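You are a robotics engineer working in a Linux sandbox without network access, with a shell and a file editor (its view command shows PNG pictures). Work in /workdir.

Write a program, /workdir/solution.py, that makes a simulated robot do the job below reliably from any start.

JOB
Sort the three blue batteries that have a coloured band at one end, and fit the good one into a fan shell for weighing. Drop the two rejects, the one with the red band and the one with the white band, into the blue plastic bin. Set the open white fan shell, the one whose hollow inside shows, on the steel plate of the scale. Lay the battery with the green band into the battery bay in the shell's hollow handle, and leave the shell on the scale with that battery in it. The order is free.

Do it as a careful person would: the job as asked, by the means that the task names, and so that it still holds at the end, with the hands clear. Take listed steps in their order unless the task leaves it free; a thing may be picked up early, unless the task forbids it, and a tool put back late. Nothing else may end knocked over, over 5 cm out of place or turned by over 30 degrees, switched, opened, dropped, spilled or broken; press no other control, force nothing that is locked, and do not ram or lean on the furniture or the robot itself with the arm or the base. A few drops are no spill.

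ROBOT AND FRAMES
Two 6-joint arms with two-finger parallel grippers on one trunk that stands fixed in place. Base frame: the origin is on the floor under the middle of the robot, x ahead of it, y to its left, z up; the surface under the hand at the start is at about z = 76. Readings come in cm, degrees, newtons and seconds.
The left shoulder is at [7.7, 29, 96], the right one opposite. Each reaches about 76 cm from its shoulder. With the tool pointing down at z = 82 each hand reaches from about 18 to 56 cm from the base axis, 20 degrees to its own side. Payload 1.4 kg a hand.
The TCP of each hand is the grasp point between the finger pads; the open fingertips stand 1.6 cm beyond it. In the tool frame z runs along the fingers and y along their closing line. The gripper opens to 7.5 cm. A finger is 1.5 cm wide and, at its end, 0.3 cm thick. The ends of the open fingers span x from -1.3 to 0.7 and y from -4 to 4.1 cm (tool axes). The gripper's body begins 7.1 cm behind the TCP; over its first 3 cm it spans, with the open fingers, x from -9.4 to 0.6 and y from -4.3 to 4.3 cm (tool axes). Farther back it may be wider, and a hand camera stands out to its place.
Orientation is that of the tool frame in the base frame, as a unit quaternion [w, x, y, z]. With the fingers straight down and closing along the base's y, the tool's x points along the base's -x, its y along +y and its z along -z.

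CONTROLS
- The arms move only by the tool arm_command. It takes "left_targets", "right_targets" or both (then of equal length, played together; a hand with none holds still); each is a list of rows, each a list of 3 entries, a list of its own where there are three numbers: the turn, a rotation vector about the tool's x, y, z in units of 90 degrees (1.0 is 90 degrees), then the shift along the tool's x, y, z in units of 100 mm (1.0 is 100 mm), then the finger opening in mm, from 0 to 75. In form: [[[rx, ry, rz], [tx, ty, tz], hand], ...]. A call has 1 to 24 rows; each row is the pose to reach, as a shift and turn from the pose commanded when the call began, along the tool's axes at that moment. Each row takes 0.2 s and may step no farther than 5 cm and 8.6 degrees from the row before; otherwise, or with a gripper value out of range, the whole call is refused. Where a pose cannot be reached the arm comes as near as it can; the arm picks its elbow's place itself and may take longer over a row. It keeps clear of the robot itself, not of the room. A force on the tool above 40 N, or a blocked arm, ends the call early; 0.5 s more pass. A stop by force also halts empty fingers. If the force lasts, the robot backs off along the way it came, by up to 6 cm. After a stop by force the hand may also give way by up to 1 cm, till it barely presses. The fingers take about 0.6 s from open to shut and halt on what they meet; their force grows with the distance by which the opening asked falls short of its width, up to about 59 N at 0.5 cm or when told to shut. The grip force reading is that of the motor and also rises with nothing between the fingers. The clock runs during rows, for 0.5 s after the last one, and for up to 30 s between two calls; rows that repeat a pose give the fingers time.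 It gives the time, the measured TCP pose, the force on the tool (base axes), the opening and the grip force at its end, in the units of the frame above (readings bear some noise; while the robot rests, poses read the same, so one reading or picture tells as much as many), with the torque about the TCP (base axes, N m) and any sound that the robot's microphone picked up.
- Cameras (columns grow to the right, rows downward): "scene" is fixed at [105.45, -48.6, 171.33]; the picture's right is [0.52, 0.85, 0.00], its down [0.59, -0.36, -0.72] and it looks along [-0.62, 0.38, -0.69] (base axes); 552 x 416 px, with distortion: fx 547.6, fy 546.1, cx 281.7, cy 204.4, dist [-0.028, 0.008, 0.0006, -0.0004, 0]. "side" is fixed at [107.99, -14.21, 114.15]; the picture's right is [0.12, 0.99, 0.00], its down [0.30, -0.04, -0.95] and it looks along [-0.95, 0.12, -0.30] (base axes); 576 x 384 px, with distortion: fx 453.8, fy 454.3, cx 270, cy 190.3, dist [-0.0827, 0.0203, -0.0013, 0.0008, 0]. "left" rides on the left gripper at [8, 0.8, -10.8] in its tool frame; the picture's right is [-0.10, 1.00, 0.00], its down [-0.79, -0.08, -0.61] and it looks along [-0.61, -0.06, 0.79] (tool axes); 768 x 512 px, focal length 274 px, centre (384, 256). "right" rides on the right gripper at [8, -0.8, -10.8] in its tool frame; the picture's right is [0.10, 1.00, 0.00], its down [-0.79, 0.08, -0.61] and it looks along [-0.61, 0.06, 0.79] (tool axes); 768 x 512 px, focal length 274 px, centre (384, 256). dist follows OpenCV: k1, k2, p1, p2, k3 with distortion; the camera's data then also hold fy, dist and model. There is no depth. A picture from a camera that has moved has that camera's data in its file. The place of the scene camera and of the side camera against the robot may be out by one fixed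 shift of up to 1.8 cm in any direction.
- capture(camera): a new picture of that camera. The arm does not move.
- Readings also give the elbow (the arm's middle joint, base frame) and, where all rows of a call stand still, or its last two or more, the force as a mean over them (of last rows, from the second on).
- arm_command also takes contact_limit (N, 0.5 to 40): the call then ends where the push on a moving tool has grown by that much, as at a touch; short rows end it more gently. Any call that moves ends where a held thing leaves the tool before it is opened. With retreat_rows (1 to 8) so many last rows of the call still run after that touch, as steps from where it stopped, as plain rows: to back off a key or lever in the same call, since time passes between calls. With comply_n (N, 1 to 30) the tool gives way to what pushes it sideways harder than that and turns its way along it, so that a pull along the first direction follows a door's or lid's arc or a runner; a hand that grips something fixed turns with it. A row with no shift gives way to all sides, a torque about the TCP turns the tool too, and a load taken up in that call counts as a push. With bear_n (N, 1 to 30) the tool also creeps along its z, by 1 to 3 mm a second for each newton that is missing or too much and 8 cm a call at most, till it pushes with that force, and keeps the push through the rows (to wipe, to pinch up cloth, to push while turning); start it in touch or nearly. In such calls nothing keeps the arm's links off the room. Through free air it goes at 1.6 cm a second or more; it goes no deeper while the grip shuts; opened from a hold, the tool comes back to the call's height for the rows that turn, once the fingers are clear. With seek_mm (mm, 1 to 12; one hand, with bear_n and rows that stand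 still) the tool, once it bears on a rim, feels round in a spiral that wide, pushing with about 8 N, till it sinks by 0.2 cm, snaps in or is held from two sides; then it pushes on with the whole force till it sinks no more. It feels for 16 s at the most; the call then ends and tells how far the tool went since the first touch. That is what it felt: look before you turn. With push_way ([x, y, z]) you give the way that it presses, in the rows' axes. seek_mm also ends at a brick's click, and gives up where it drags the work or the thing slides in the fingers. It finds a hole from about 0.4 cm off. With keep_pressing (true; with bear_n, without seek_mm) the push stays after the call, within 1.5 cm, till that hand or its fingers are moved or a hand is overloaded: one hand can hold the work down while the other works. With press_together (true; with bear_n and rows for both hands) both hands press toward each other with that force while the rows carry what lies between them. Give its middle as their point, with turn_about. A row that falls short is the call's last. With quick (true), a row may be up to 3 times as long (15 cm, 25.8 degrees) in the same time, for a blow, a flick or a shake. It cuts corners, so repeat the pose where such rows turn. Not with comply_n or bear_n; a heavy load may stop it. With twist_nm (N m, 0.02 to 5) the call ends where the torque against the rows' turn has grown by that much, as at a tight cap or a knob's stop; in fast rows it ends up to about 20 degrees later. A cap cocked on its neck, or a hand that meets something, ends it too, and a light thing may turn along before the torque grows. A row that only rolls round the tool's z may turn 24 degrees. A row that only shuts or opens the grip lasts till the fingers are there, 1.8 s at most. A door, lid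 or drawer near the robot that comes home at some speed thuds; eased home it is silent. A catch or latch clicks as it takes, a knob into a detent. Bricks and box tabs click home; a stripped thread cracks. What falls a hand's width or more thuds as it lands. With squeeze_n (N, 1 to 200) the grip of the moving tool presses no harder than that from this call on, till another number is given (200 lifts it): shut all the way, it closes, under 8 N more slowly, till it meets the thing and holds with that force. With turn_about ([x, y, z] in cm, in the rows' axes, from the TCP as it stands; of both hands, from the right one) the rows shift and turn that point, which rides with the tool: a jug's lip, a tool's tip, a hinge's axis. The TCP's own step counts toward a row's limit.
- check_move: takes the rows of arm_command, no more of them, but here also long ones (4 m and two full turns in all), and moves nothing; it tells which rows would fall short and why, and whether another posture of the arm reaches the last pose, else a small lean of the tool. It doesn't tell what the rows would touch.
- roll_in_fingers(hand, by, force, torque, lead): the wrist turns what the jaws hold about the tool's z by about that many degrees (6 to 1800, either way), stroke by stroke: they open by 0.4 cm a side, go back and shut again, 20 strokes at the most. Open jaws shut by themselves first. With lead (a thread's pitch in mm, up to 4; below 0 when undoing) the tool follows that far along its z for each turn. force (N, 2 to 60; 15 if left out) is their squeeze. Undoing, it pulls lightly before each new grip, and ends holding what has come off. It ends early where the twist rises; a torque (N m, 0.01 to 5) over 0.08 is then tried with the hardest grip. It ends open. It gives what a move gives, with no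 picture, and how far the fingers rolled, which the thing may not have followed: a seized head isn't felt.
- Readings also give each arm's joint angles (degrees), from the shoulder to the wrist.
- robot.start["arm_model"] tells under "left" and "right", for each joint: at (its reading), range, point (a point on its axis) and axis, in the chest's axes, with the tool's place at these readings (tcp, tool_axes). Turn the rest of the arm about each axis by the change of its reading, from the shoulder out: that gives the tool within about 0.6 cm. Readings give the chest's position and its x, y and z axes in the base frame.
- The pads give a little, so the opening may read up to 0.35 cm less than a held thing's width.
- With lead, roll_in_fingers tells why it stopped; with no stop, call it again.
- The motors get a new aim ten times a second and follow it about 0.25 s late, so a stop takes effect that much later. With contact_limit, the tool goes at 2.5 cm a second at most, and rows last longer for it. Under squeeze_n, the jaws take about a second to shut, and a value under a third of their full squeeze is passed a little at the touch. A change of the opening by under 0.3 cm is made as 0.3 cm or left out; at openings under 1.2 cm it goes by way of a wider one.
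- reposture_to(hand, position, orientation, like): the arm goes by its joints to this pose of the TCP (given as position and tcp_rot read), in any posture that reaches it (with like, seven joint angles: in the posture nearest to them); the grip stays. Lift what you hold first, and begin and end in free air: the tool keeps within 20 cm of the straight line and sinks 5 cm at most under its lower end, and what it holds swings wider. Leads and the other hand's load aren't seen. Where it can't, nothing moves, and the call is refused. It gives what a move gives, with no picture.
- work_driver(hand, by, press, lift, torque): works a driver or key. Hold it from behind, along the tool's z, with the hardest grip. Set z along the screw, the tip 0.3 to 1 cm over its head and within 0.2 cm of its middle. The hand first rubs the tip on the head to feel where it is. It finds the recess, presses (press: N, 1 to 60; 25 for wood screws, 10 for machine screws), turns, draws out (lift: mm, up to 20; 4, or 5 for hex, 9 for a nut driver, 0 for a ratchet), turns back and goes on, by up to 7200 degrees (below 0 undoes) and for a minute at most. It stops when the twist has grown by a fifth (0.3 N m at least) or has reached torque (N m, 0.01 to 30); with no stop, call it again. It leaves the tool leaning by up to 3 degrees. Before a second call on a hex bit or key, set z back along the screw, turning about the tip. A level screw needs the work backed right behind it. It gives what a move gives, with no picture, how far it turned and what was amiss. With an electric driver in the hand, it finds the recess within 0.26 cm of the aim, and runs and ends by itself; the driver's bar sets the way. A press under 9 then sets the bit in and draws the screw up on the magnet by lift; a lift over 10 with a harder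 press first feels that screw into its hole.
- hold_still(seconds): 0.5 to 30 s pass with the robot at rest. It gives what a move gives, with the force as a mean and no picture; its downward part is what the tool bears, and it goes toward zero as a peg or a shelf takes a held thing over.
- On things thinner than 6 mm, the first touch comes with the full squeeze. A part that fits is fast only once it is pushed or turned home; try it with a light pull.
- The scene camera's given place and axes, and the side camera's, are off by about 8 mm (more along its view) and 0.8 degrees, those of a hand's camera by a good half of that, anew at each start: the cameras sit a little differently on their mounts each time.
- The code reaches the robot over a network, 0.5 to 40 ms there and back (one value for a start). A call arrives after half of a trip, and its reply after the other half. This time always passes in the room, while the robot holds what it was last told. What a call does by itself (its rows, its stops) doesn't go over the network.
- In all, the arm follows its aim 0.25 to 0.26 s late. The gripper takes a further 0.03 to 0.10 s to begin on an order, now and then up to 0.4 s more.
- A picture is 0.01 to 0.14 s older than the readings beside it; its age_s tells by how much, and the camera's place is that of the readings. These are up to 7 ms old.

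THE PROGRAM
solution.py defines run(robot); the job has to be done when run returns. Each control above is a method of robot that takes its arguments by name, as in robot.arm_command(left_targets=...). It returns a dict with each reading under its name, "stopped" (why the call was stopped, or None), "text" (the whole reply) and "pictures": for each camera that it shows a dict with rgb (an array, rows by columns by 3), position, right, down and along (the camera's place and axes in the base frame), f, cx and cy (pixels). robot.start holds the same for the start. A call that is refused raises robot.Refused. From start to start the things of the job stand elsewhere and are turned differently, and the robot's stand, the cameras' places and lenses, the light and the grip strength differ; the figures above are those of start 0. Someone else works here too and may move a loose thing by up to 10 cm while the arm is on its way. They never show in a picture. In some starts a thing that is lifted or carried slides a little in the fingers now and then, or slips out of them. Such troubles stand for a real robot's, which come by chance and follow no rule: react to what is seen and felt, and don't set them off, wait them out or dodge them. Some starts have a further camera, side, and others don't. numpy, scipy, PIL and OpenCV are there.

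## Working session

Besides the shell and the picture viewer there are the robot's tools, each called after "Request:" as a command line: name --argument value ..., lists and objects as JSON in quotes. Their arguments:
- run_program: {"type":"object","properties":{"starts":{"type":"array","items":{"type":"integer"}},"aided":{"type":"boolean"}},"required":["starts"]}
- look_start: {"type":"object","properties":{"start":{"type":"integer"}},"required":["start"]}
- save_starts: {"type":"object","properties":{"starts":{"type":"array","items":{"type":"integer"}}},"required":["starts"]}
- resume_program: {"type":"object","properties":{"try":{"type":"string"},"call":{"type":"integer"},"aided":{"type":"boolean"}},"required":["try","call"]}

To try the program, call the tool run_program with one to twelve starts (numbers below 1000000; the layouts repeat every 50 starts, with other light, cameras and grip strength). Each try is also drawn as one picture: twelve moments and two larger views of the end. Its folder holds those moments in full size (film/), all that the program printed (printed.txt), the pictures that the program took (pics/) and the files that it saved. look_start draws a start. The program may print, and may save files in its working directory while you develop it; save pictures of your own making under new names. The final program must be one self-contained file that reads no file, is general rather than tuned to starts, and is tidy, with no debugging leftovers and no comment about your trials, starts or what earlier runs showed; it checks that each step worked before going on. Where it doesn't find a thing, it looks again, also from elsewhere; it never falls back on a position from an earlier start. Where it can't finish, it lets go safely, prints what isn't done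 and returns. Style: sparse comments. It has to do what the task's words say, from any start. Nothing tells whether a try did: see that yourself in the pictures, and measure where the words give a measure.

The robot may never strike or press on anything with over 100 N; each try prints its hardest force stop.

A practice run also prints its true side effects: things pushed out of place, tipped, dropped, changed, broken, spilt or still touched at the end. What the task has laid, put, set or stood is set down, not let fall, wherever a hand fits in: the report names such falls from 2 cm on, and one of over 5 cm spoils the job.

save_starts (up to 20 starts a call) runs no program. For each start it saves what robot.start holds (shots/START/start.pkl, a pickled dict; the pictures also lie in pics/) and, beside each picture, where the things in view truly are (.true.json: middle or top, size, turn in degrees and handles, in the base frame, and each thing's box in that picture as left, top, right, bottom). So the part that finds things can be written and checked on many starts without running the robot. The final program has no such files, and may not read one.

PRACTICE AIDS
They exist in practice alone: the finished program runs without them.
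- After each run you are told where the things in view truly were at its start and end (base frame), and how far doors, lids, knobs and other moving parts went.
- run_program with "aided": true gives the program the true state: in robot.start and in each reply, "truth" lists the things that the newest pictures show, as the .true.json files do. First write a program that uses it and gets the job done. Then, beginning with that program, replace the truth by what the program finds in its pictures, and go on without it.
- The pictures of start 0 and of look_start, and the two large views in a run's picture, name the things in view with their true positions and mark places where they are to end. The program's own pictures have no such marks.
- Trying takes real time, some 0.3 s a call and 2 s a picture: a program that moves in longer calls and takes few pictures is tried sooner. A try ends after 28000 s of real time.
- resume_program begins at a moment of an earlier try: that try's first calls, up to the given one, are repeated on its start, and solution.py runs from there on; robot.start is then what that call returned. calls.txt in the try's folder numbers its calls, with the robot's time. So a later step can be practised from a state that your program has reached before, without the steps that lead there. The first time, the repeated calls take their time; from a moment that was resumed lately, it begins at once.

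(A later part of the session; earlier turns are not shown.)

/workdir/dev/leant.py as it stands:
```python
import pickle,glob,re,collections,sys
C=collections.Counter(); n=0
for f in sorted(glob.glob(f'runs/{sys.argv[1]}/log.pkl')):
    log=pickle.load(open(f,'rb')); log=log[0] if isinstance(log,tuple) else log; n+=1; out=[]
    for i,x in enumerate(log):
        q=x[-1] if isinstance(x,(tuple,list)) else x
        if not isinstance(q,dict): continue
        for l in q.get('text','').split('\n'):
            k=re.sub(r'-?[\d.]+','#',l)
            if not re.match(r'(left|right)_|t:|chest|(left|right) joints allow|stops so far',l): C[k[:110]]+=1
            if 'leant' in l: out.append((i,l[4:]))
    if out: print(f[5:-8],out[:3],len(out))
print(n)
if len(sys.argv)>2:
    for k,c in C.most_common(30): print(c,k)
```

```bash
cd /workdir; sed -n 960,1346p solution.py
```

```text
        for inward, height in product((0, 6, -5, 12), heights):
            stops = [tool_in(arm.hand, posture + (0, -inward, max(TABLE + height - end[2, 3], 0), 0, 0, 0))
                     for end, posture in zip(ends, postures(arm.hand, ends))]
            stops = [arm.command, *stops, target]
            path = np.array([frame for a, b in zip(stops, stops[1:]) for frame in route(arm.hand, a, b)])
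            from_ends = np.linalg.norm(path[:, None, :2, 3] - ends[:, :2, 3], axis=2)
            needed = np.minimum((room_at_ends - 0.2 + 0.15 * from_ends).min(axis=1), 1.2)
            merit = min((room(path) - needed).min(), 0) + min(reserve(arm.hand, path).min() + 1, 0) / 3
            if best is None or merit > best[0] + 0.1:
                best = merit, path
            if merit >= 0:
                break
        if np.linalg.norm(turn_between(arm.command, target)) > 40:
            arm.tilt = np.zeros(2)
        arm.opening = opening or arm.opening
        arm.follow(list(best[1]))

    def park(self, arm):
        side = 1 if arm.hand == "left" else -1
        rest = pose((29, 40 * side, TABLE + 24), turn(z=20 * side) @ DOWN)
        if arm.miss(rest) > 4:
            self.travel(arm, rest)

    def make_way(self, arm):
        self.park(self.arms[1 - self.arms.index(arm)])

    # Picking and placing

    def best_goal(self, arm, name, grip, hold, goals, limit=HOPELESS):
        tools = goals.frames @ inverse(hold)
        points = hand_points(np.mean(grip.gaps), name, hold)
        costs = goals.costs + strain(arm, tools) + tilted(tools)
        return self.cheapest(arm, points, tools, costs, (name, *goals.on), limit)

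    def choose_goal(self, arm, goals):
        cost, best = self.best_goal(arm, arm.load, arm.grip, arm.hold, goals)
        if cost > HOPELESS:
            raise Setback(f"the {label(arm.load)} cannot be put there with this grip")
        return goals.frames[best]

    def choose_grasp(self, name, goals, leads, current, loyalty):
        """The arm, the grip, the tool's pose and the hold with which a thing is best taken for one of the goals."""
        leaning = leans(self.things[name])
        beneath = [other for other in ("scale", "shell") if self.over(other, self.things[name]) and not leaning]
        if name == "shell":
            grips = (BY_WALL,) if leaning else (ROUND_SHELL, BY_WALL)
        else:
            grips = (ABOVE_RAILS if "shell" in beneath else ROUND_BATTERY,)
        options = []
        for (grip, hold, takes, costs), arm in product(grasps(name, grips, leads), self.arms):
            tools, points = self.things[name] @ takes, hand_points(grip.opening)
            turned = np.linalg.norm(tools[:, :3, :3] - arm.tool[:3, :3], axis=(1, 2)) > 0.6
            change = loyalty * (turned | (apart(tools[0], arm.tool) > 8)) + (loyalty - 1.5) * (arm is not current)
            costs = costs + strain(arm, arm.aim(tools)) + change
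            cost, best = self.cheapest(arm, points, tools, costs, (name, *beneath))
            options.append((cost, arm, grip, takes[best], hold))
        least, choice = HOPELESS, None
        for cost, arm, grip, take, hold in sorted(options, key=lambda option: option[0]):
            cost += self.best_goal(arm, name, grip, hold, goals, least - cost)[0] if cost < least else 0
            if cost < least:
                least, choice = cost, (arm, grip, take, hold)
        if not choice:
            raise OutOfReach(f"the {label(name)} is out of reach")
        return choice

    def waits(self, name):
        """Whether a battery was put off and no other has been taken away since."""
        return self.postponed.get(name) == self.done - {"shell"}

    def hover(self, name, goals):
        """Bring the better arm over a thing; returns it with the sighting, the grasp and the hold."""
        arm, seen, leads = None, None, []
        for loyalty in (1.5, 1.5, 4, 6, 8, 8):
            best, grip, take, hold = self.choose_grasp(name, goals, leads, arm, loyalty)
            above = backed(self.things[name] @ take, HOVER)
            if best is arm and apart(above, arm.tool) < 4 and np.linalg.norm(turn_between(above, arm.tool)) < 25:
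                arm.grip = grip
                return arm, seen, take, hold
            arm = best
            self.make_way(arm)
            self.travel(arm, above, WIDE)
            view = arm.look()
            seen = self.sight(arm, name, view)
            self.note_neighbours(view, name)
            leads = leads_across(view, seen.as_seen) if name in COLOURS else []
            if len(leads) and not self.waits(name):
                self.postponed[name] = self.done - {"shell"}
                raise Setback(f"a lead lies across the {label(name)}")
        raise Setback(f"no steady approach to the {label(name)}")

    def pick(self, name, goals):
        """Take a thing, looking again at each stage of the way down; returns the arm that holds it."""
        arm, seen, take, hold = self.hover(name, goals)
        self.begun = [(arm.hand, seen.pose @ take)]
        arm.opening = arm.grip.opening
        for distance in (3.0, 1.5, 0.2, 0, 0, 0) if arm.grip is ABOVE_RAILS else (3.0, 0.2, 0, 0, 0):
            before = seen.pose
            arm.move(backed(arm.aim(seen.pose @ take), distance), tries=1 if distance > 2 else 2)
            seen = self.sight(arm, name, shown=0.4, support=0.5)
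            if apart(before, seen.pose) > 2 or abs(wrap(yaw_of(before) - yaw_of(seen.pose))) > 15:
                raise Setback(f"the {label(name)} has moved")
            error = apply(inverse(seen.pose @ take), arm.tool[:3, 3])
            blocked = distance < 1 and error[2] < -1 and arm.force[2] > 8
            if blocked or (np.abs(error - (0, 0, 0.1)) < (0.5, 0.3, 0.2)).all():
                break
        if np.linalg.norm(error) > 0.9:
            raise Setback(f"the fingers did not get round the {label(name)}")
        arm.open_to(0, squeeze_n=arm.grip.squeeze)
        self.check_gap(arm, name)
        arm.load, arm.hold = name, pose(-error * (1, 0, 1)) @ hold
        arm.move(raised(arm.tool, 3.5), tries=2, tolerance=0.5)
        self.check_hold(arm, arm.look())
        if name in COLOURS and apply(inverse(arm.hold), fingertips(arm.gap))[:, 2].min() > 0.45 - arm.grip.depth:
            raise Setback(f"the {label(name)} hangs at the very tips of the fingers")
        self.begun = []
        self.lost.discard(name)
        return arm

    def check_gap(self, arm, name):
        low, high = arm.grip.gaps
        if not low < arm.gap < high:
            raise Setback(f"the {label(name)} is not properly between the fingers")

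    def check_hold(self, arm, view, measure=True):
        """Measure how the load sits in the fingers, and blank it out of the view."""
        self.check_gap(arm, arm.load)
        kind = kind_of(arm.load)
        held = view.tool @ arm.hold
        if measure:
            spread = (0.8, 0.15, 0.4, 0.01, 6, 2) if kind == "battery" else (0.8, 0.3, 0.5, 6, 6, 5)
            frame, shown, support = fit_free(view, kind, [held], spread)
            if support < 0.7:
                slides = [held @ pose((x, 0, z), turn(y=pitch))
                          for x, z, pitch in product((-1.2, 0, 1.2), (-0.4, 0.2), (-12, 0, 12))]
                frame, shown, support = fit_free(view, kind, [frame] + slides, spread)
            if support < 0.45 or shown < 0.25:
                raise Setback(f"the {label(arm.load)} does not show in the fingers")
            held, arm.hold = frame, inverse(view.tool) @ frame
        view.hide_body(apply(held, BODIES[kind]))

    def let_go(self, arm, opening, lift=HOVER):
        laid = arm.tool @ arm.hold
        self.things[arm.load] = flat(*laid[:3, 3], yaw_of(laid))
        arm.load = None
        arm.open_to(opening)
        arm.move(backed(arm.tool, lift))
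        arm.open_to(WIDE)

    def bring(self, arm, place, goals, height):
        """Carry the load to this height over one of the goals, given in the frame of a place, and sight that place."""
        for _ in range(3):
            before = self.things[place]
            goal = inverse(before) @ self.choose_goal(arm, goals.at(before))
            self.begun = [(arm.hand, before @ goal @ inverse(arm.hold))]
            self.travel(arm, raised(before @ goal, height) @ inverse(arm.hold))
            view = arm.look()
            self.check_hold(arm, view, measure=place != "bin")
            try:
                seen = self.sight(arm, place, view, shown=0.3, support=0.5)
            except Setback:
                if self.survey(self.fixed_views(), [place]):
                    raise
                continue
            swung = abs(wrap(yaw_of(before) - yaw_of(seen.pose)))
            if place == "bin" and swung > 90:
                swung, goal = 180 - swung, flat(0, 0, 0, 180) @ goal
            if apart(before, seen.pose) < 4 and swung < 25:
                return seen, goal
        raise Setback(f"could not get over the {label(place)}")

    def free_spots(self, name, *preferred):
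        """Places on the free middle of the table, which both arms reach."""
        z = TABLE if name == "shell" else TABLE + RADIUS
        middle = list(product(self.near_edge + np.arange(4, 20, 3), range(-12, 13, 3), range(0, 360, 30)))
        spots = np.array([flat(x, y, z, yaw) for x, y, yaw in (*preferred, *middle)])
        costs = np.r_[[-2] * len(preferred), [(abs(x - 36) + abs(y)) / 10 for x, y, _ in middle]]
        bodies = carried(spots, BODIES[kind_of(name)])
        room = self.clearance(bodies, (name,))
        costs += np.where((room > 0) & (bodies[..., 0].min(axis=1) > self.near_edge), np.maximum(4 - room, 0), np.inf)
        best = np.argsort(costs)[:200]
        return Goals(zip(spots[best], costs[best]))

    def put_aside(self, arm, *preferred):
        target = self.choose_goal(arm, self.free_spots(arm.load, *preferred)) @ inverse(arm.hold)
        self.travel(arm, raised(target, 3))
        arm.set_down(arm.aim(target))
        self.let_go(arm, arm.grip.opening)

    def fetch(self, name, place, goals):
        """Take a thing so that it can go to one of the goals, handing it across the table if need be."""
        try:
            return self.pick(name, goals.at(self.things[place]))
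        except OutOfReach:
            self.put_aside(self.pick(name, self.free_spots(name)))
            return self.pick(name, goals.at(self.things[place]))

    def draw_out(self, arm):
        """If the lead of the held battery may run under the scale, pull it out along the table."""
        held = arm.tool @ arm.hold
        if not self.lead_under_scale(held):
            return
        from_scale = lambda point: box_distance(point, self.things["scale"], EXTENTS["scale"][:2])
        ends = [(flat(*held[:3, 3], yaw_of(held) + swing) @ pose((-length, 0, 0)), (swing / 45) ** 2)
                for swing, length in product(range(-90, 91, 15), range(4, 25, 2))]
        goal = self.choose_goal(arm, Goals((end, cost + max(24 - from_scale(end[:3, 3]), 0) / 2) for end, cost in ends))
        watch = lambda: Sighting(self.fixed_view("scene"), "scale", self.things["scale"])
        before, last = watch(), arm.command
        for frame in route(arm.hand, arm.command, goal @ inverse(arm.hold)):
            arm.follow([frame], stride=1.5)
            now = watch()
            shift = np.linalg.norm(apply(now.pose, SCALE_CORNERS) - apply(before.pose, SCALE_CORNERS), axis=1).max()
            if shift > 1 and min(before.support, now.support) > 0.5:
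                print("the lead is caught under the scale")
                arm.follow([last])
                return
            last = frame

    def recover(self, on_the_spot):
        """Empty the hands and lift them clear."""
        reply = self.robot.hold_still(seconds=1)
        for arm in self.arms:
            arm.read(reply)
            if arm.load and arm.gap < arm.grip.gaps[0] / 2:
                del self.things[arm.load]
                arm.load = None
            if arm.load and on_the_spot:
                arm.lower_until_borne(pose((0, 0, TABLE + FINGERTIP)), 0.8)
                self.let_go(arm, arm.grip.opening)
            if arm.load:
                held = arm.tool @ arm.hold
                if self.over("bin", held, 2):
                    arm.move(backed(arm.tool, max(TABLE + 14 - arm.tool[2, 3], 0)))
                self.put_aside(arm, (*held[:2, 3], yaw_of(held)))
            if arm.opening < arm.gap + 0.5 < WIDE:
                arm.open_to(min(arm.gap + 1, WIDE))
            if arm.tool[2, 3] < TABLE + HOVER:
                arm.move(backed(arm.tool, TABLE + HOVER + 2 - arm.tool[2, 3]))
            if arm.opening < WIDE:
                arm.open_to(WIDE)

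    # The steps

    def discard(self, colour):
        self.search("scale", "bin", colour)
        if colour in self.done:
            return
        goals = bin_goals()
        arm = self.fetch(colour, "bin", goals)
        seen, goal = self.bring(arm, "bin", goals, 8.5)
        target = flat(*seen.pose[:2, 3], TABLE, yaw_of(seen.pose)) @ goal @ inverse(arm.hold)
        arm.move(raised(target, 7.5))
        arm.lower_until_borne(target, 1.2)
        if arm.tool[2, 3] > target[2, 3] + 2:
            raise Setback(f"the {label(colour)} does not go down into the bin")
        self.let_go(arm, 3.2, 12)
        del self.things[colour]
        (x, y), axes = arm.tool[:2, 3], turn(z=yaw_of(arm.tool) + 180) @ DOWN
        uprights = np.array([pose((x - back, y, TABLE + 19), axes) for back in (0, 3, 6)])
        free = (reserve(arm.hand, uprights) > -10) & (self.clearance(arm.cloud(uprights, hand_points(WIDE))) > 0.6)
        if free.any():
            arm.follow([uprights[free.argmax()]])
        if not self.binned(arm.look(), colour) and not self.survey(self.overview(), [colour]):
            raise Setback(f"the {label(colour)} did not stay in the bin")

    def weigh(self, shell):
        self.search("scale", shell)
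        # A lead that stays caught under the scale still reaches if the tail points its way.
        tethered = "green" in self.things and self.lead_under_scale(self.things["green"])
        goals = Goals([(flat(PAN_MIDDLE, 0, SCALE_SIZE[2], head + yaw), abs(yaw - 7) / 30 + 3 * (tethered and head > 0))
                       for head, yaw in product((90, -90), range(-20, 31, 10))], on=("scale",))
        arm = self.fetch(shell, "scale", goals)
        seen, goal = self.bring(arm, "scale", goals, 2.0)
        arm.set_down(arm.aim(seen.pose @ goal @ inverse(arm.hold)))
        self.let_go(arm, arm.grip.opening)
        self.sight(arm, shell, shown=0.4, support=0.45)
        if self.off_centre() > 3.5:
            raise Setback("the fan shell is off the middle of the plate")

    def lay_in(self, colour):
        self.search("scale", "shell", colour)
        if self.over("shell", self.things[colour], 4) and self.seated(self.over_bay(), colour):
            return
        if self.off_centre() > 6:
            self.done.discard("shell")
            raise Setback("the fan shell has left the middle of the plate")
        goals = Goals([(SEAT, 0)], on=("scale", "shell"))
        arm = self.fetch(colour, "shell", goals)
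        self.draw_out(arm)
        seen, _ = self.bring(arm, "shell", goals, 3.2)
        for height in (1.2, 0.2, 0, 0, 0, None):
            # The battery may roll about its axis, so the pads are set level across the bay.
            across = arm.hold[:3, :3].T @ (0, 1, 0)
            arm.hold = arm.hold @ pose(axes=turn(x=np.degrees(np.arctan(across[2] / across[1]))))
            inside = SEAT @ inverse(arm.hold)
            inside = raised(inside, max(RAIL_TOP + 0.15 - apply(inside, fingertips(arm.gap))[:, 2].min(), 0.35))
            error = apply(inverse(seen.pose), arm.tool[:3, 3]) - inside[:3, 3]
            if height is None or (np.abs(error) < (0.3, 0.17, 0.15)).all():
                break
            arm.move(arm.aim(seen.pose @ raised(inside, height)), tries=2, tolerance=0.08)
            view = arm.look()
            self.check_hold(arm, view)
            seen = self.sight(arm, "shell", view, shown=0.25, support=0.45)
        if (np.abs(error) > (0.8, 0.5, 0.8)).any():
            raise Setback(f"the {label(colour)} does not go down into the bay")
        self.let_go(arm, 2.4, 6)
        if not self.seated(arm, colour):
            raise Setback(f"the {label(colour)} does not lie in the bay")

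    def over_bay(self):
        """Bring the better arm to where its camera looks into the bay."""
        ways = [pose(BAY, turn(x=side) @ turn(y=lean) @ turn(z=flip) @ DOWN)
                for side, lean, flip in product(range(-24, 25, 8), (-15, 0, 15), (0, 180))]
        tools = backed(self.things["shell"] @ np.array(ways), HOVER)
        ease = lambda arm: self.cheapest(arm, hand_points(WIDE), tools, strain(arm, tools) + tilted(tools), ())
        arm = min(self.arms, key=ease)
        self.make_way(arm)
        self.travel(arm, tools[ease(arm)[1]], WIDE)
        return arm

    def seated(self, arm, colour):
        """Whether the battery lies in the bay; its place is noted if it shows thereabouts."""
        view = arm.look()
        shell = self.sight(arm, "shell", view, shown=0.4, support=0.45)
        seat = shell.as_seen @ SEAT
        guesses = [seat @ pose((x, 0, z), turn(y=pitch)) for x, z, pitch in product((0, -1, 1), (0, 1), (0, -12))]
        frame, _, support = fit_free(view, "battery", guesses, (1, 0.5, 0.5, 0.01, 6, 8))
        offset = inverse(seat) @ frame
        if support < 0.5:
            return False
        self.things[colour] = flat(*(shell.pose @ SEAT @ offset)[:3, 3], yaw_of(frame))
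        return (np.abs(offset[:3, 3]) < (1.1, 0.6, 0.7)).all() and offset[0, 0] > np.cos(np.radians(10))

    def inspect(self):
        """With the hands clear, note where things are and reopen any step whose thing has left its place."""
        views, rejects = self.overview(), self.done.intersection(REJECTS)
        unseen = self.survey(views, ["scale", "bin", *(name for name in STEPS if name not in rejects)])
        for colour in rejects:
            if not any(self.binned(view, colour) for view in views) and not self.survey(views, [colour]):
                self.done.discard(colour)
        if "scale" not in unseen and "shell" not in unseen and self.off_centre() > 6:
            self.done -= {"shell", "green"}
        if "green" not in unseen and not self.over("shell", self.things["green"], 4):
            self.done.discard("green")

    def attempt(self, action, *arguments):
        try:
            action(*arguments)
            return True
        except Exception as setback:
            print("setback:", setback)
            self.failed += self.begun
            return False
        finally:
            self.begun = []

    def work(self):
        pictures = self.robot.start["pictures"]
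        views = self.fixed_views(pictures) + [arm.look(pictures[arm.hand]) for arm in self.arms]
        self.survey(views, ["scale", "bin", *STEPS])
        self.note_post(views)
        actions = {"red": self.discard, "white": self.discard, "shell": self.weigh, "green": self.lay_in}
        tries = dict.fromkeys(STEPS, 0)
        while True:
            ready = [name for name in STEPS
                     if name not in self.done and tries[name] < 7 and (name != "green" or "shell" in self.done)]
            if not ready:
                finished = set(self.done)
                self.attempt(self.inspect)
                if self.done == finished:
                    return
                continue
            name = min(ready, key=lambda name: (self.waits(name), tries[name] // 3))
            tries[name] += 1
            if self.attempt(actions[name], name):
                self.done.add(name)
            elif not any(self.attempt(self.recover, on_the_spot) for on_the_spot in (False, False, True, True)):
                return
            elif tries[name] % 3 == 0:
                self.attempt(self.inspect)


def run(robot):
    job = Job(robot)
    job.work()
    for name, place in STEPS.items():
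        if name not in job.done:
            print(f"not done: the {label(name)} is not {place}")
```

Request:
run_program --starts '[204,205,210,211,213,214,216,218,222,224,226,232]' --aided false

```text
start 204: the program ran to its end; ended at 169 s after 112 calls; force stops 0; side effects: none; picture: runs/029_start204/film.png
truly, at the start (base frame, cm): red-ringed battery middle [39.3, 9.8, 76.9], turned 96.0 degrees; parts bin middle [49.3, 27.8, 79.3], turned 148.0 degrees; white-ringed battery middle [32.3, 1.5, 76.9], turned -95.0 degrees; fan shell middle [58.0, -2.5, 77.3], turned -92.0 degrees; bench scale pan top [42.8, -22.0, 77.8], turned -90.0 degrees; green-ringed battery middle [47.1, 5.2, 76.9], turned -73.0 degrees; battery bay top [58.5, -1.9, 76.2], turned -92.0 degrees; battery lead middle [32.3, -11.1, 77.1]; bench scale tare button middle [32.4, -27.5, 77.9], slid to -0.0 (shut 0.0, open 0.2); battery lead middle [37.2, 22.0, 76.2]; bench scale middle [41.0, -22.0, 76.9], turned -90.0 degrees; battery lead middle [51.6, -5.3, 76.2]; fan wheel middle [58.3, -9.5, 77.2], turned to 0.0 degrees (shut 0.0, open 360.0)
truly, at the end (base frame, cm): red-ringed battery middle [47.7, 29.4, 77.3], turned 78.0 degrees; parts bin middle [49.3, 27.8, 79.3], turned 148.0 degrees; white-ringed battery middle [50.5, 28.9, 77.3], turned 92.0 degrees; fan shell middle [43.3, -22.3, 79.1], turned -80.0 degrees; bench scale pan top [42.8, -22.0, 77.8], turned -90.0 degrees; green-ringed battery middle [43.4, -21.5, 79.0], turned 100.0 degrees; battery bay top [43.7, -21.6, 78.0], turned -80.0 degrees; bench scale tare button middle [32.4, -27.5, 77.9], slid to -0.0 (shut 0.0, open 0.2); battery lead middle [47.3, 37.8, 82.2]; battery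 lead middle [49.1, 36.5, 82.9]; coiled-lead battery middle [41.1, -49.0, 77.3], turned 0.0 degrees; coiled-lead battery middle [39.6, -51.1, 77.3], turned 180.0 degrees; coiled-lead battery middle [38.7, -53.1, 77.3], turned 0.0 degrees; small carton middle [38.5, -55.5, 79.8], turned -88.0 degrees; fan wheel middle [45.0, -29.1, 79.0], turned to 0.1 degrees (shut 0.0, open 360.0); coiled-lead battery middle [40.8, -55.2, 77.3], turned 180.0 degrees
truly, parts that move: bench scale tare button slides from 0 (shut) to 2 (open) mm: -0 at the start, -0 to -0 on the way, -0 at the end; fan wheel turns from 0 (shut) to 360 (open) degrees: 0 at the start, 0 to 0.1 on the way, 0.1 at the end

start 205: the program ran to its end; ended at 178 s after 125 calls; force stops 0; side effects: none; picture: runs/029_start205/film.png
truly, at the start (base frame, cm): red-ringed battery middle [45.9, 10.1, 76.9], turned -24.0 degrees; parts bin middle [49.4, 22.7, 79.3], turned -94.0 degrees; white-ringed battery middle [33.2, -4.4, 76.9], turned 88.0 degrees; fan shell middle [56.3, -11.6, 77.3], turned -97.0 degrees; bench scale pan top [47.8, -32.0, 77.8], turned -90.0 degrees; green-ringed battery middle [35.6, -13.6, 76.9], turned 129.0 degrees; battery bay top [56.9, -11.0, 76.2], turned -97.0 degrees; battery lead middle [27.5, -5.0, 73.7]; bench scale tare button middle [37.4, -37.5, 77.9], slid to -0.0 (shut 0.0, open 0.2); bench scale middle [46.0, -32.0, 76.9], turned -90.0 degrees; battery lead middle [32.3, 8.4, 76.2]; fan wheel middle [56.0, -18.6, 77.2], turned to 0.0 degrees (shut 0.0, open 360.0)
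truly, at the end (base frame, cm): red-ringed battery middle [47.6, 22.6, 77.3], turned 28.0 degrees; parts bin middle [49.4, 22.7, 79.3], turned -94.0 degrees; white-ringed battery middle [52.1, 21.6, 78.3], turned 123.0 degrees; fan shell middle [48.1, -32.0, 79.1], turned -90.0 degrees; bench scale pan top [47.8, -32.0, 77.8], turned -90.0 degrees; green-ringed battery middle [48.5, -31.3, 78.9], turned 92.0 degrees; battery bay top [48.7, -31.3, 78.0], turned -90.0 degrees; bench scale tare button middle [37.4, -37.5, 77.9], slid to -0.0 (shut 0.0, open 0.2); battery lead middle [42.8, 28.5, 81.8]; fan wheel middle [48.6, -38.9, 79.0], turned to 0.1 degrees (shut 0.0, open 360.0); bench scale middle [46.0, -32.0, 76.9], turned -90.0 degrees; battery lead middle [46.4, -19.8, 79.3]; coiled-lead battery middle [44.6, -61.1, 77.3], turned 180.0 degrees; coiled-lead battery middle [43.7, -63.1, 77.3], turned 0.0 degrees; battery lead middle [56.9, 28.6, 80.6]; small carton middle [43.5, -65.5, 79.8], turned -88.0 degrees
truly, parts that move: bench scale tare button slides from 0 (shut) to 2 (open) mm: -0 at the start, -0 to -0 on the way, -0 at the end; fan wheel turns from 0 (shut) to 360 (open) degrees: 0 at the start, 0 to 0.1 on the way, 0.1 at the end

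start 210: the program ran to its end; ended at 176 s after 119 calls; force stops 0; side effects: none; picture: runs/029_start210/film.png
truly, at the start (base frame, cm): red-ringed battery middle [30.2, 2.9, 76.9], turned -132.0 degrees; parts bin middle [38.9, 27.3, 79.3], turned 83.0 degrees; white-ringed battery middle [22.2, 10.5, 76.9], turned -122.0 degrees; fan shell middle [46.2, -1.5, 77.3], turned 80.0 degrees; bench scale pan top [37.8, -27.0, 77.8], turned -90.0 degrees; green-ringed battery middle [29.2, -9.8, 76.9], turned 1.0 degrees; battery bay top [45.6, -2.1, 76.2], turned 80.0 degrees; battery lead middle [22.5, -6.8, 76.2]; battery lead middle [39.8, -10.7, 76.3]; bench scale middle [36.0, -27.0, 76.9], turned -90.0 degrees; bench scale tare button middle [27.4, -32.5, 77.9], slid to -0.0 (shut 0.0, open 0.2); battery lead middle [16.7, 0.3, 71.7]; fan wheel middle [46.9, 5.5, 77.2], turned to 0.1 degrees (shut 0.0, open 360.0)
truly, at the end (base frame, cm): red-ringed battery middle [40.1, 27.2, 77.3], turned -44.0 degrees; parts bin middle [38.9, 27.3, 79.3], turned 83.0 degrees; white-ringed battery middle [36.5, 26.6, 77.3], turned 133.0 degrees; fan shell middle [38.2, -27.2, 79.1], turned -80.0 degrees; bench scale pan top [37.8, -27.0, 77.8], turned -90.0 degrees; green-ringed battery middle [38.4, -26.2, 78.9], turned 100.0 degrees; battery bay top [38.7, -26.4, 78.0], turned -80.0 degrees; battery lead middle [31.6, 35.9, 83.9]; white-ringed battery plug middle [26.8, 36.4, 82.5], turned -95.0 degrees; bench scale tare button middle [27.4, -32.5, 77.9], slid to -0.0 (shut 0.0, open 0.2); fan wheel middle [40.0, -34.0, 79.0], turned to -0.2 degrees (shut 0.0, open 360.0); bench scale middle [36.0, -27.0, 76.9], turned -90.0 degrees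; coiled-lead battery middle [36.1, -54.0, 77.3], turned 0.0 degrees; coiled-lead battery middle [34.6, -56.1, 77.3], turned 180.0 degrees; coiled-lead battery middle [33.7, -58.1, 77.3], turned 0.0 degrees; small carton middle [33.5, -60.5, 79.8], turned -88.0 degrees
truly, parts that move: bench scale tare button slides from 0 (shut) to 2 (open) mm: -0 at the start, -0 to -0 on the way, -0 at the end; fan wheel turns from 0 (shut) to 360 (open) degrees: 0.1 at the start, -0.2 to 0.1 on the way, -0.2 at the end

start 211: the program ran to its end; ended at 197 s after 123 calls; force stops 0; side effects: none; picture: runs/029_start211/film.png
truly, at the start (base frame, cm): red-ringed battery middle [45.5, 12.2, 76.9], turned 83.0 degrees; parts bin middle [43.4, 31.3, 79.3], turned 60.0 degrees; white-ringed battery middle [29.2, 19.2, 76.9], turned -100.0 degrees; fan shell middle [53.5, -2.4, 77.3], turned 80.0 degrees; bench scale pan top [37.8, -22.0, 77.8], turned -90.0 degrees; green-ringed battery middle [38.7, -0.2, 76.9], turned 67.0 degrees; battery bay top [52.8, -2.9, 76.2], turned 80.0 degrees; battery lead middle [41.0, 22.2, 77.1]; battery lead middle [28.2, 6.4, 76.2]; battery lead middle [39.6, 11.1, 76.4]; bench scale middle [36.0, -22.0, 76.9], turned -90.0 degrees; bench scale tare button middle [27.4, -27.5, 77.9], slid to -0.0 (shut 0.0, open 0.2); fan wheel middle [54.2, 4.6, 77.2], turned to 0.0 degrees (shut 0.0, open 360.0)
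truly, at the end (base frame, cm): red-ringed battery middle [40.0, 30.5, 77.3], turned 7.0 degrees; parts bin middle [43.4, 31.3, 79.3], turned 60.0 degrees; white-ringed battery middle [42.0, 33.7, 78.3], turned -89.0 degrees; fan shell middle [37.7, -22.1, 79.1], turned 100.0 degrees; bench scale pan top [37.8, -22.0, 77.8], turned -90.0 degrees; green-ringed battery middle [37.1, -23.0, 78.9], turned -80.0 degrees; battery bay top [37.3, -22.9, 78.0], turned 100.0 degrees; battery lead middle [38.3, 32.9, 79.0]; coiled-lead battery middle [36.1, -49.0, 77.3], turned 0.0 degrees; bench scale tare button middle [27.4, -27.5, 77.9], slid to -0.0 (shut 0.0, open 0.2); coiled-lead battery middle [34.6, -51.1, 77.3], turned 180.0 degrees; battery lead middle [42.4, -33.0, 78.8]; coiled-lead battery middle [33.7, -53.1, 77.3], turned 0.0 degrees; small carton middle [33.5, -55.5, 79.8], turned -88.0 degrees; coiled-lead battery middle [35.8, -55.2, 77.3], turned 180.0 degrees; coiled-lead battery middle [34.9, -57.2, 77.3], turned 0.0 degrees
truly, parts that move: bench scale tare button slides from 0 (shut) to 2 (open) mm: -0 at the start, -0 to -0 on the way, -0 at the end; fan wheel turns from 0 (shut) to 360 (open) degrees: 0 at the start, -0.2 to 0 on the way, -0.1 at the end

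start 213: the program ran to its end; ended at 172 s after 132 calls; force stops 0; side effects: none; picture: runs/029_start213/film.png
truly, at the start (base frame, cm): red-ringed battery middle [44.9, 5.1, 76.9], turned -85.0 degrees; parts bin middle [42.0, 25.4, 79.3], turned -92.0 degrees; white-ringed battery middle [31.3, 13.6, 76.9], turned -29.0 degrees; fan shell middle [53.5, -2.4, 77.3], turned 80.0 degrees; bench scale pan top [37.8, -22.0, 77.8], turned -90.0 degrees; green-ringed battery middle [44.8, -4.3, 76.9], turned -65.0 degrees; battery bay top [52.8, -2.9, 76.2], turned 80.0 degrees; bench scale middle [36.0, -22.0, 76.9], turned -90.0 degrees; battery lead middle [41.3, 9.4, 76.7]; bench scale tare button middle [27.4, -27.5, 77.9], slid to -0.0 (shut 0.0, open 0.2); battery lead middle [47.6, -7.2, 76.2]; battery lead middle [50.4, -17.5, 76.3]; fan wheel middle [54.2, 4.6, 77.2], turned to 0.0 degrees (shut 0.0, open 360.0)
truly, at the end (base frame, cm): red-ringed battery middle [41.8, 25.6, 77.3], turned 31.0 degrees; parts bin middle [42.0, 25.4, 79.3], turned -92.0 degrees; white-ringed battery middle [42.8, 22.9, 77.3], turned 35.0 degrees; fan shell middle [38.2, -22.1, 79.1], turned -80.0 degrees; bench scale pan top [37.8, -22.0, 77.8], turned -90.0 degrees; green-ringed battery middle [38.3, -21.1, 78.9], turned 100.0 degrees; battery bay top [38.6, -21.3, 78.0], turned -80.0 degrees; coiled-lead battery middle [36.1, -49.0, 77.3], turned 0.0 degrees; bench scale tare button middle [27.4, -27.5, 77.9], slid to -0.0 (shut 0.0, open 0.2); coiled-lead battery middle [34.6, -51.1, 77.3], turned 180.0 degrees; fan wheel middle [40.0, -28.8, 79.0], turned to -0.1 degrees (shut 0.0, open 360.0); coiled-lead battery middle [33.7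, -53.1, 77.3], turned 0.0 degrees; small carton middle [33.5, -55.5, 79.8], turned -88.0 degrees; coiled-lead battery middle [35.8, -55.2, 77.3], turned 180.0 degrees; battery lead middle [49.3, 31.8, 82.3]; coiled-lead battery middle [34.9, -57.2, 77.3], turned 0.0 degrees
truly, parts that move: bench scale tare button slides from 0 (shut) to 2 (open) mm: -0 at the start, -0 to -0 on the way, -0 at the end; fan wheel turns from 0 (shut) to 360 (open) degrees: 0 at the start, -0.1 to 0 on the way, -0.1 at the end

start 214: the program ran to its end; ended at 169 s after 117 calls; force stops 0; side effects: none; picture: runs/029_start214/film.png
truly, at the start (base frame, cm): red-ringed battery middle [26.6, 6.8, 76.9], turned -146.0 degrees; parts bin middle [36.8, 19.2, 79.3], turned 99.0 degrees; white-ringed battery middle [31.6, -5.2, 76.9], turned 40.0 degrees; fan shell middle [52.6, 3.3, 77.3], turned -94.0 degrees; bench scale pan top [37.8, -27.0, 77.8], turned -90.0 degrees; green-ringed battery middle [39.2, -8.9, 76.9], turned 82.0 degrees; battery bay top [53.2, 3.9, 76.2], turned -94.0 degrees; red-ringed battery plug middle [20.8, -0.3, 76.8], turned 59.0 degrees; bench scale middle [36.0, -27.0, 76.9], turned -90.0 degrees; bench scale tare button middle [27.4, -32.5, 77.9], slid to -0.0 (shut 0.0, open 0.2); battery lead middle [16.8, -0.7, 75.3]; battery lead middle [39.5, 2.5, 76.2]; battery lead middle [40.6, 4.0, 76.3]; fan wheel middle [52.7, -3.7, 77.2], turned to -0.0 degrees (shut 0.0, open 360.0)
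truly, at the end (base frame, cm): red-ringed battery middle [36.7, 18.7, 77.3], turned 10.0 degrees; parts bin middle [36.8, 19.2, 79.3], turned 99.0 degrees; white-ringed battery middle [35.6, 22.3, 77.3], turned -3.0 degrees; fan shell middle [38.4, -27.2, 79.1], turned 99.0 degrees; bench scale pan top [37.8, -27.0, 77.8], turned -90.0 degrees; green-ringed battery middle [38.1, -28.1, 78.9], turned -78.0 degrees; battery bay top [37.9, -28.0, 78.0], turned 99.0 degrees; bench scale tare button middle [27.4, -32.5, 77.9], slid to -0.0 (shut 0.0, open 0.2); battery lead middle [42.2, -39.2, 79.0]; bench scale middle [36.0, -27.0, 76.9], turned -90.0 degrees; coiled-lead battery middle [36.1, -54.0, 77.3], turned 0.0 degrees; coiled-lead battery middle [34.6, -56.1, 77.3], turned 180.0 degrees; coiled-lead battery middle [33.7, -58.1, 77.3], turned 0.0 degrees; battery lead middle [44.6, 22.2, 82.1]; fan wheel middle [36.7, -20.4, 79.0], turned to 0.6 degrees (shut 0.0, open 360.0); small carton middle [33.5, -60.5, 79.8], turned -88.0 degrees
truly, parts that move: bench scale tare button slides from 0 (shut) to 2 (open) mm: -0 at the start, -0 to -0 on the way, -0 at the end; fan wheel turns from 0 (shut) to 360 (open) degrees: -0 at the start, -0 to 0.6 on the way, 0.6 at the end

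start 216: the program ran to its end; ended at 175 s after 129 calls; force stops 0; side effects: none; picture: runs/029_start216/film.png
truly, at the start (base frame, cm): red-ringed battery middle [43.2, 2.9, 76.9], turned -65.0 degrees; parts bin middle [38.8, 22.1, 79.3], turned 136.0 degrees; white-ringed battery middle [23.7, 3.5, 76.9], turned 142.0 degrees; fan shell middle [50.3, -8.9, 77.3], turned -2.0 degrees; bench scale pan top [37.8, -27.0, 77.8], turned -90.0 degrees; green-ringed battery middle [24.2, -9.9, 76.9], turned -19.0 degrees; battery bay top [49.6, -8.3, 76.2], turned -2.0 degrees; battery lead middle [35.4, -12.4, 76.2]; bench scale middle [36.0, -27.0, 76.9], turned -90.0 degrees; bench scale tare button middle [27.4, -32.5, 77.9], slid to -0.0 (shut 0.0, open 0.2); battery lead middle [50.5, -6.3, 78.7]; battery lead middle [14.1, 10.0, 71.7]; fan wheel middle [57.3, -8.6, 77.2], turned to 0.0 degrees (shut 0.0, open 360.0)
truly, at the end (base frame, cm): red-ringed battery middle [39.5, 21.6, 77.3], turned 8.0 degrees; parts bin middle [38.8, 22.1, 79.3], turned 136.0 degrees; white-ringed battery middle [39.3, 24.5, 77.3], turned -174.0 degrees; fan shell middle [38.5, -27.2, 79.1], turned -81.0 degrees; bench scale pan top [37.8, -27.0, 77.8], turned -90.0 degrees; green-ringed battery middle [38.7, -26.3, 79.0], turned 98.0 degrees; battery bay top [39.0, -26.4, 78.0], turned -81.0 degrees; bench scale tare button middle [27.4, -32.5, 77.9], slid to -0.0 (shut 0.0, open 0.2); fan wheel middle [40.1, -33.9, 79.0], turned to 0.2 degrees (shut 0.0, open 360.0); battery lead middle [30.0, 19.9, 82.6]; bench scale middle [36.0, -27.0, 76.9], turned -90.0 degrees; coiled-lead battery middle [36.1, -54.0, 77.3], turned 0.0 degrees; coiled-lead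 battery middle [34.6, -56.1, 77.3], turned 180.0 degrees; coiled-lead battery middle [33.7, -58.1, 77.3], turned 0.0 degrees; small carton middle [33.5, -60.5, 79.8], turned -88.0 degrees; battery lead middle [47.5, 25.1, 82.0]
truly, parts that move: bench scale tare button slides from 0 (shut) to 2 (open) mm: -0 at the start, -0 to -0 on the way, -0 at the end; fan wheel turns from 0 (shut) to 360 (open) degrees: 0 at the start, 0 to 0.2 on the way, 0.2 at the end

start 218: the program ran to its end; ended at 173 s after 127 calls; force stops 0; side effects: none; picture: runs/029_start218/film.png
truly, at the start (base frame, cm): red-ringed battery middle [34.1, 8.4, 76.9], turned 177.0 degrees; parts bin middle [47.8, 20.6, 79.3], turned 111.0 degrees; white-ringed battery middle [37.6, 0.1, 76.9], turned -149.0 degrees; fan shell middle [54.8, -1.8, 77.3], turned -23.0 degrees; bench scale pan top [42.8, -27.0, 77.8], turned -90.0 degrees; green-ringed battery middle [43.8, -13.0, 76.9], turned -175.0 degrees; battery bay top [54.3, -1.0, 76.2], turned -23.0 degrees; battery lead middle [32.6, -15.3, 76.2]; battery lead middle [21.8, 8.4, 75.2]; battery lead middle [27.3, -7.7, 76.2]; bench scale tare button middle [32.4, -32.5, 77.9], slid to -0.0 (shut 0.0, open 0.2); bench scale middle [41.0, -27.0, 76.9], turned -90.0 degrees; fan wheel middle [61.4, -4.0, 77.2], turned to 0.0 degrees (shut 0.0, open 360.0)
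truly, at the end (base frame, cm): red-ringed battery middle [48.3, 19.6, 77.3], turned 125.0 degrees; parts bin middle [47.8, 20.6, 79.3], turned 111.0 degrees; white-ringed battery middle [44.5, 18.6, 77.3], turned -31.0 degrees; fan shell middle [43.3, -27.3, 79.1], turned -81.0 degrees; bench scale pan top [42.8, -27.0, 77.8], turned -90.0 degrees; green-ringed battery middle [43.5, -26.8, 78.9], turned 100.0 degrees; battery bay top [43.7, -26.6, 78.0], turned -81.0 degrees; bench scale tare button middle [32.4, -32.5, 77.9], slid to -0.0 (shut 0.0, open 0.2); battery lead middle [40.5, 23.3, 82.7]; fan wheel middle [44.9, -34.1, 79.0], turned to 0.1 degrees (shut 0.0, open 360.0); bench scale middle [41.0, -27.0, 76.9], turned -90.0 degrees; coiled-lead battery middle [39.6, -56.1, 77.3], turned 180.0 degrees; coiled-lead battery middle [38.7, -58.1, 77.3], turned 0.0 degrees; small carton middle [38.5, -60.5, 79.8], turned -88.0 degrees; coiled-lead battery middle [40.8, -60.2, 77.3], turned 180.0 degrees; coiled-lead battery middle [39.9, -62.2, 77.3], turned 0.0 degrees
truly, parts that move: bench scale tare button slides from 0 (shut) to 2 (open) mm: -0 at the start, -0 to -0 on the way, -0 at the end; fan wheel turns from 0 (shut) to 360 (open) degrees: 0 at the start, 0 to 0.1 on the way, 0.1 at the end
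setback: the fan shell has moved

start 222: the program ran to its end; ended at 193 s after 121 calls; force stops 0; side effects: none; picture: runs/029_start222/film.png
truly, at the start (base frame, cm): red-ringed battery middle [51.2, 10.4, 76.9], turned -152.0 degrees; parts bin middle [52.2, 24.8, 79.4], turned -137.0 degrees; white-ringed battery middle [31.0, 4.8, 76.9], turned -50.0 degrees; fan shell middle [54.1, -6.1, 77.3], turned -123.0 degrees; bench scale pan top [42.8, -27.0, 77.8], turned -90.0 degrees; green-ringed battery middle [40.2, -9.3, 76.9], turned 114.0 degrees; battery bay top [54.9, -5.8, 76.2], turned -123.0 degrees; bench scale middle [41.0, -27.0, 76.9], turned -90.0 degrees; bench scale tare button middle [32.4, -32.5, 77.9], slid to -0.0 (shut 0.0, open 0.2); battery lead middle [40.2, -4.2, 76.2]; battery lead middle [36.4, 0.8, 76.6]; fan wheel middle [50.7, -12.2, 77.2], turned to 0.0 degrees (shut 0.0, open 360.0); battery lead middle [40.6, 4.0, 76.2]
truly, at the end (base frame, cm): red-ringed battery middle [50.8, 26.2, 77.4], turned 97.0 degrees; parts bin middle [52.0, 24.7, 79.4], turned -135.0 degrees; white-ringed battery middle [48.2, 23.0, 77.3], turned -37.0 degrees; fan shell middle [43.4, -27.0, 79.1], turned 99.0 degrees; bench scale pan top [42.8, -27.0, 77.8], turned -90.0 degrees; green-ringed battery middle [42.9, -27.9, 78.9], turned -79.0 degrees; battery bay top [42.9, -27.7, 78.0], turned 99.0 degrees; bench scale tare button middle [32.4, -32.5, 77.9], slid to -0.0 (shut 0.0, open 0.2); battery lead middle [50.2, 35.5, 82.8]; bench scale middle [41.0, -27.0, 76.9], turned -90.0 degrees; coiled-lead battery middle [41.1, -54.0, 77.3], turned 0.0 degrees; coiled-lead battery middle [39.6, -56.1, 77.3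], turned 180.0 degrees; coiled-lead battery middle [38.7, -58.1, 77.3], turned 0.0 degrees; small carton middle [38.5, -60.5, 79.8], turned -88.0 degrees; battery lead middle [50.0, -29.4, 78.8]; fan wheel middle [41.8, -20.2, 79.0], turned to 0.3 degrees (shut 0.0, open 360.0)
truly, parts that move: bench scale tare button slides from 0 (shut) to 2 (open) mm: -0 at the start, -0 to -0 on the way, -0 at the end; fan wheel turns from 0 (shut) to 360 (open) degrees: 0 at the start, 0 to 0.3 on the way, 0.3 at the end

start 224: the program ran to its end; ended at 187 s after 129 calls; force stops 0; side effects: none; picture: runs/029_start224/film.png
truly, at the start (base frame, cm): red-ringed battery middle [36.5, -0.4, 76.9], turned -80.0 degrees; parts bin middle [45.6, 23.6, 79.3], turned -47.0 degrees; white-ringed battery middle [31.1, -11.4, 76.9], turned 156.0 degrees; fan shell middle [51.1, 0.6, 77.3], turned 120.0 degrees; bench scale pan top [37.8, -27.0, 77.8], turned -90.0 degrees; green-ringed battery middle [42.9, -14.6, 76.9], turned 2.0 degrees; battery bay top [51.0, -0.3, 76.2], turned 120.0 degrees; bench scale middle [36.0, -27.0, 76.9], turned -90.0 degrees; white-ringed battery plug middle [19.8, -10.3, 76.1], turned -4.0 degrees; bench scale tare button middle [27.4, -32.5, 77.9], slid to -0.0 (shut 0.0, open 0.2); battery lead middle [40.3, -12.2, 76.7]; battery lead middle [18.9, -7.4, 75.7]; fan wheel middle [47.1, 6.3, 77.2], turned to -0.0 degrees (shut 0.0, open 360.0); battery lead middle [54.2, -13.0, 76.2]; coiled-lead battery middle [36.1, -54.0, 77.3], turned 0.0 degrees
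truly, at the end (base frame, cm): red-ringed battery middle [46.7, 20.3, 77.3], turned 57.0 degrees; parts bin middle [45.6, 23.6, 79.3], turned -47.0 degrees; white-ringed battery middle [45.7, 24.1, 77.6], turned 67.0 degrees; fan shell middle [38.2, -26.9, 79.1], turned -79.0 degrees; bench scale pan top [37.8, -27.0, 77.8], turned -90.0 degrees; green-ringed battery middle [38.4, -26.0, 78.9], turned 103.0 degrees; battery bay top [38.6, -26.1, 78.0], turned -79.0 degrees; bench scale tare button middle [27.4, -32.5, 77.9], slid to -0.0 (shut 0.0, open 0.2); fan wheel middle [40.1, -33.6, 79.0], turned to -1.3 degrees (shut 0.0, open 360.0); battery lead middle [46.3, 33.2, 83.7]; bench scale middle [36.0, -27.0, 76.9], turned -90.0 degrees; coiled-lead battery middle [36.1, -54.0, 77.3], turned 0.0 degrees; coiled-lead battery middle [34.6, -56.1, 77.3], turned 180.0 degrees; coiled-lead battery middle [33.7, -58.1, 77.3], turned 0.0 degrees; battery lead middle [47.1, 28.7, 79.6]; small carton middle [33.5, -60.5, 79.8], turned -88.0 degrees
truly, parts that move: bench scale tare button slides from 0 (shut) to 2 (open) mm: -0 at the start, -0 to -0 on the way, -0 at the end; fan wheel turns from 0 (shut) to 360 (open) degrees: -0 at the start, -1.3 to -0 on the way, -1.3 at the end

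start 226: the program ran to its end; ended at 160 s after 117 calls; force stops 0; side effects: none; picture: runs/029_start226/film.png
truly, at the start (base frame, cm): red-ringed battery middle [39.7, 12.5, 76.9], turned 153.0 degrees; parts bin middle [54.5, 14.3, 79.3], turned -100.0 degrees; white-ringed battery middle [38.8, -1.3, 76.9], turned 91.0 degrees; fan shell middle [60.0, -4.3, 77.3], turned 89.0 degrees; bench scale pan top [42.8, -27.0, 77.8], turned -90.0 degrees; green-ringed battery middle [36.8, -9.7, 76.9], turned -166.0 degrees; battery bay top [59.5, -5.0, 76.2], turned 89.0 degrees; battery lead middle [26.1, -13.7, 76.1]; battery lead middle [35.6, 10.6, 77.5]; bench scale tare button middle [32.4, -32.5, 77.9], slid to -0.0 (shut 0.0, open 0.2); bench scale middle [41.0, -27.0, 76.9], turned -90.0 degrees; battery lead middle [28.3, 17.4, 76.2]; fan wheel middle [59.6, 2.7, 77.2], turned to 0.0 degrees (shut 0.0, open 360.0)
truly, at the end (base frame, cm): red-ringed battery middle [53.5, 15.0, 77.3], turned 137.0 degrees; parts bin middle [54.5, 14.3, 79.3], turned -100.0 degrees; white-ringed battery middle [56.0, 16.8, 77.3], turned 142.0 degrees; fan shell middle [42.8, -27.2, 79.1], turned 98.0 degrees; bench scale pan top [42.8, -27.0, 77.8], turned -90.0 degrees; green-ringed battery middle [42.3, -27.9, 78.9], turned -78.0 degrees; battery bay top [42.4, -27.9, 78.0], turned 98.0 degrees; bench scale tare button middle [32.4, -32.5, 77.9], slid to -0.0 (shut 0.0, open 0.2); battery lead middle [45.5, -38.8, 78.3]; bench scale middle [41.0, -27.0, 76.9], turned -90.0 degrees; coiled-lead battery middle [41.1, -54.0, 77.3], turned 0.0 degrees; coiled-lead battery middle [39.6, -56.1, 77.3], turned 180.0 degrees; coiled-lead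 battery middle [38.7, -58.1, 77.3], turned 0.0 degrees; fan wheel middle [41.3, -20.4, 79.0], turned to 0.3 degrees (shut 0.0, open 360.0); small carton middle [38.5, -60.5, 79.8], turned -88.0 degrees; coiled-lead battery middle [40.8, -60.2, 77.3], turned 180.0 degrees
truly, parts that move: bench scale tare button slides from 0 (shut) to 2 (open) mm: -0 at the start, -0 to -0 on the way, -0 at the end; fan wheel turns from 0 (shut) to 360 (open) degrees: 0 at the start, 0 to 0.3 on the way, 0.3 at the end

start 232: the program ran to its end; ended at 257 s after 122 calls; force stops 0; side effects: none; picture: runs/029_start232/film.png
truly, at the start (base frame, cm): red-ringed battery middle [36.3, 4.6, 76.9], turned -56.0 degrees; parts bin middle [46.8, 29.8, 79.3], turned 39.0 degrees; white-ringed battery middle [28.9, -0.8, 76.9], turned 156.0 degrees; fan shell middle [50.8, 5.3, 77.3], turned 138.0 degrees; bench scale pan top [37.8, -22.0, 77.8], turned -90.0 degrees; green-ringed battery middle [40.7, -9.4, 76.9], turned 149.0 degrees; battery bay top [50.9, 4.5, 76.2], turned 138.0 degrees; battery lead middle [30.7, -4.2, 77.0]; bench scale middle [36.0, -22.0, 76.9], turned -90.0 degrees; battery lead middle [16.8, 3.3, 74.7]; bench scale tare button middle [27.4, -27.5, 77.9], slid to -0.0 (shut 0.0, open 0.2); white-ringed battery plug middle [17.5, 0.1, 72.9], turned -10.0 degrees; fan wheel middle [45.2, 9.6, 77.2], turned to 0.0 degrees (shut 0.0, open 360.0); battery lead middle [43.8, -5.3, 76.2]
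truly, at the end (base frame, cm): red-ringed battery middle [47.7, 29.7, 77.3], turned -74.0 degrees; parts bin middle [46.7, 29.8, 79.3], turned 39.0 degrees; white-ringed battery middle [45.5, 28.6, 77.3], turned -77.0 degrees; fan shell middle [37.7, -22.0, 79.1], turned 99.0 degrees; bench scale pan top [37.8, -22.0, 77.8], turned -90.0 degrees; green-ringed battery middle [37.5, -22.8, 78.9], turned -81.0 degrees; battery bay top [37.2, -22.8, 78.0], turned 99.0 degrees; battery lead middle [39.9, -33.4, 79.6]; bench scale tare button middle [27.4, -27.5, 77.9], slid to -0.0 (shut 0.0, open 0.2); coiled-lead battery middle [36.1, -49.0, 77.3], turned 0.0 degrees; coiled-lead battery middle [34.6, -51.1, 77.3], turned 180.0 degrees; coiled-lead battery middle [33.7, -53.1, 77.3], turned 0.0 degrees; small carton middle [33.5, -55.5, 79.8], turned -88.0 degrees; coiled-lead battery middle [35.8, -55.2, 77.3], turned 180.0 degrees; coiled-lead battery middle [34.9, -57.2, 77.3], turned 0.0 degrees; bench scale middle [36.0, -22.0, 76.9], turned -90.0 degrees
truly, parts that move: bench scale tare button slides from 0 (shut) to 2 (open) mm: -0 at the start, -0 to -0 on the way, -0 at the end; fan wheel turns from 0 (shut) to 360 (open) degrees: 0 at the start, -0.1 to 0 on the way, -0 at the end
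setback: a lead lies across the white-banded battery
```

```bash
cd /workdir; md5sum solution.py; wc -l solution.py; cp solution.py dev/solution_clean_029.py; ls runs/029_start204 runs/029_start204/film; for d in runs/029_*; do echo $d $(cat $d/printed.txt | tr '\n' ';'); done; python3 dev/leant.py '029*' 2>&1 | tail -15
```

```text
86843b9bbd8dbb0000d641a55b8d694f  solution.py
1346 solution.py
runs/029_start204:
calls.txt
film
film.png
pics
printed.txt
solution.py

runs/029_start204/film:
00_0s.png
01_22s.png
02_34s.png
03_44s.png
04_72s.png
05_84s.png
06_104s.png
07_118s.png
08_131s.png
09_151s.png
10_169s.png
11_169s.png
runs/029_start204
runs/029_start205
runs/029_start210
runs/029_start211
runs/029_start213
runs/029_start214
runs/029_start216
runs/029_start218 setback: the fan shell has moved;
runs/029_start222
runs/029_start224
runs/029_start226
runs/029_start232 setback: a lead lies across the white-banded battery;
0
```

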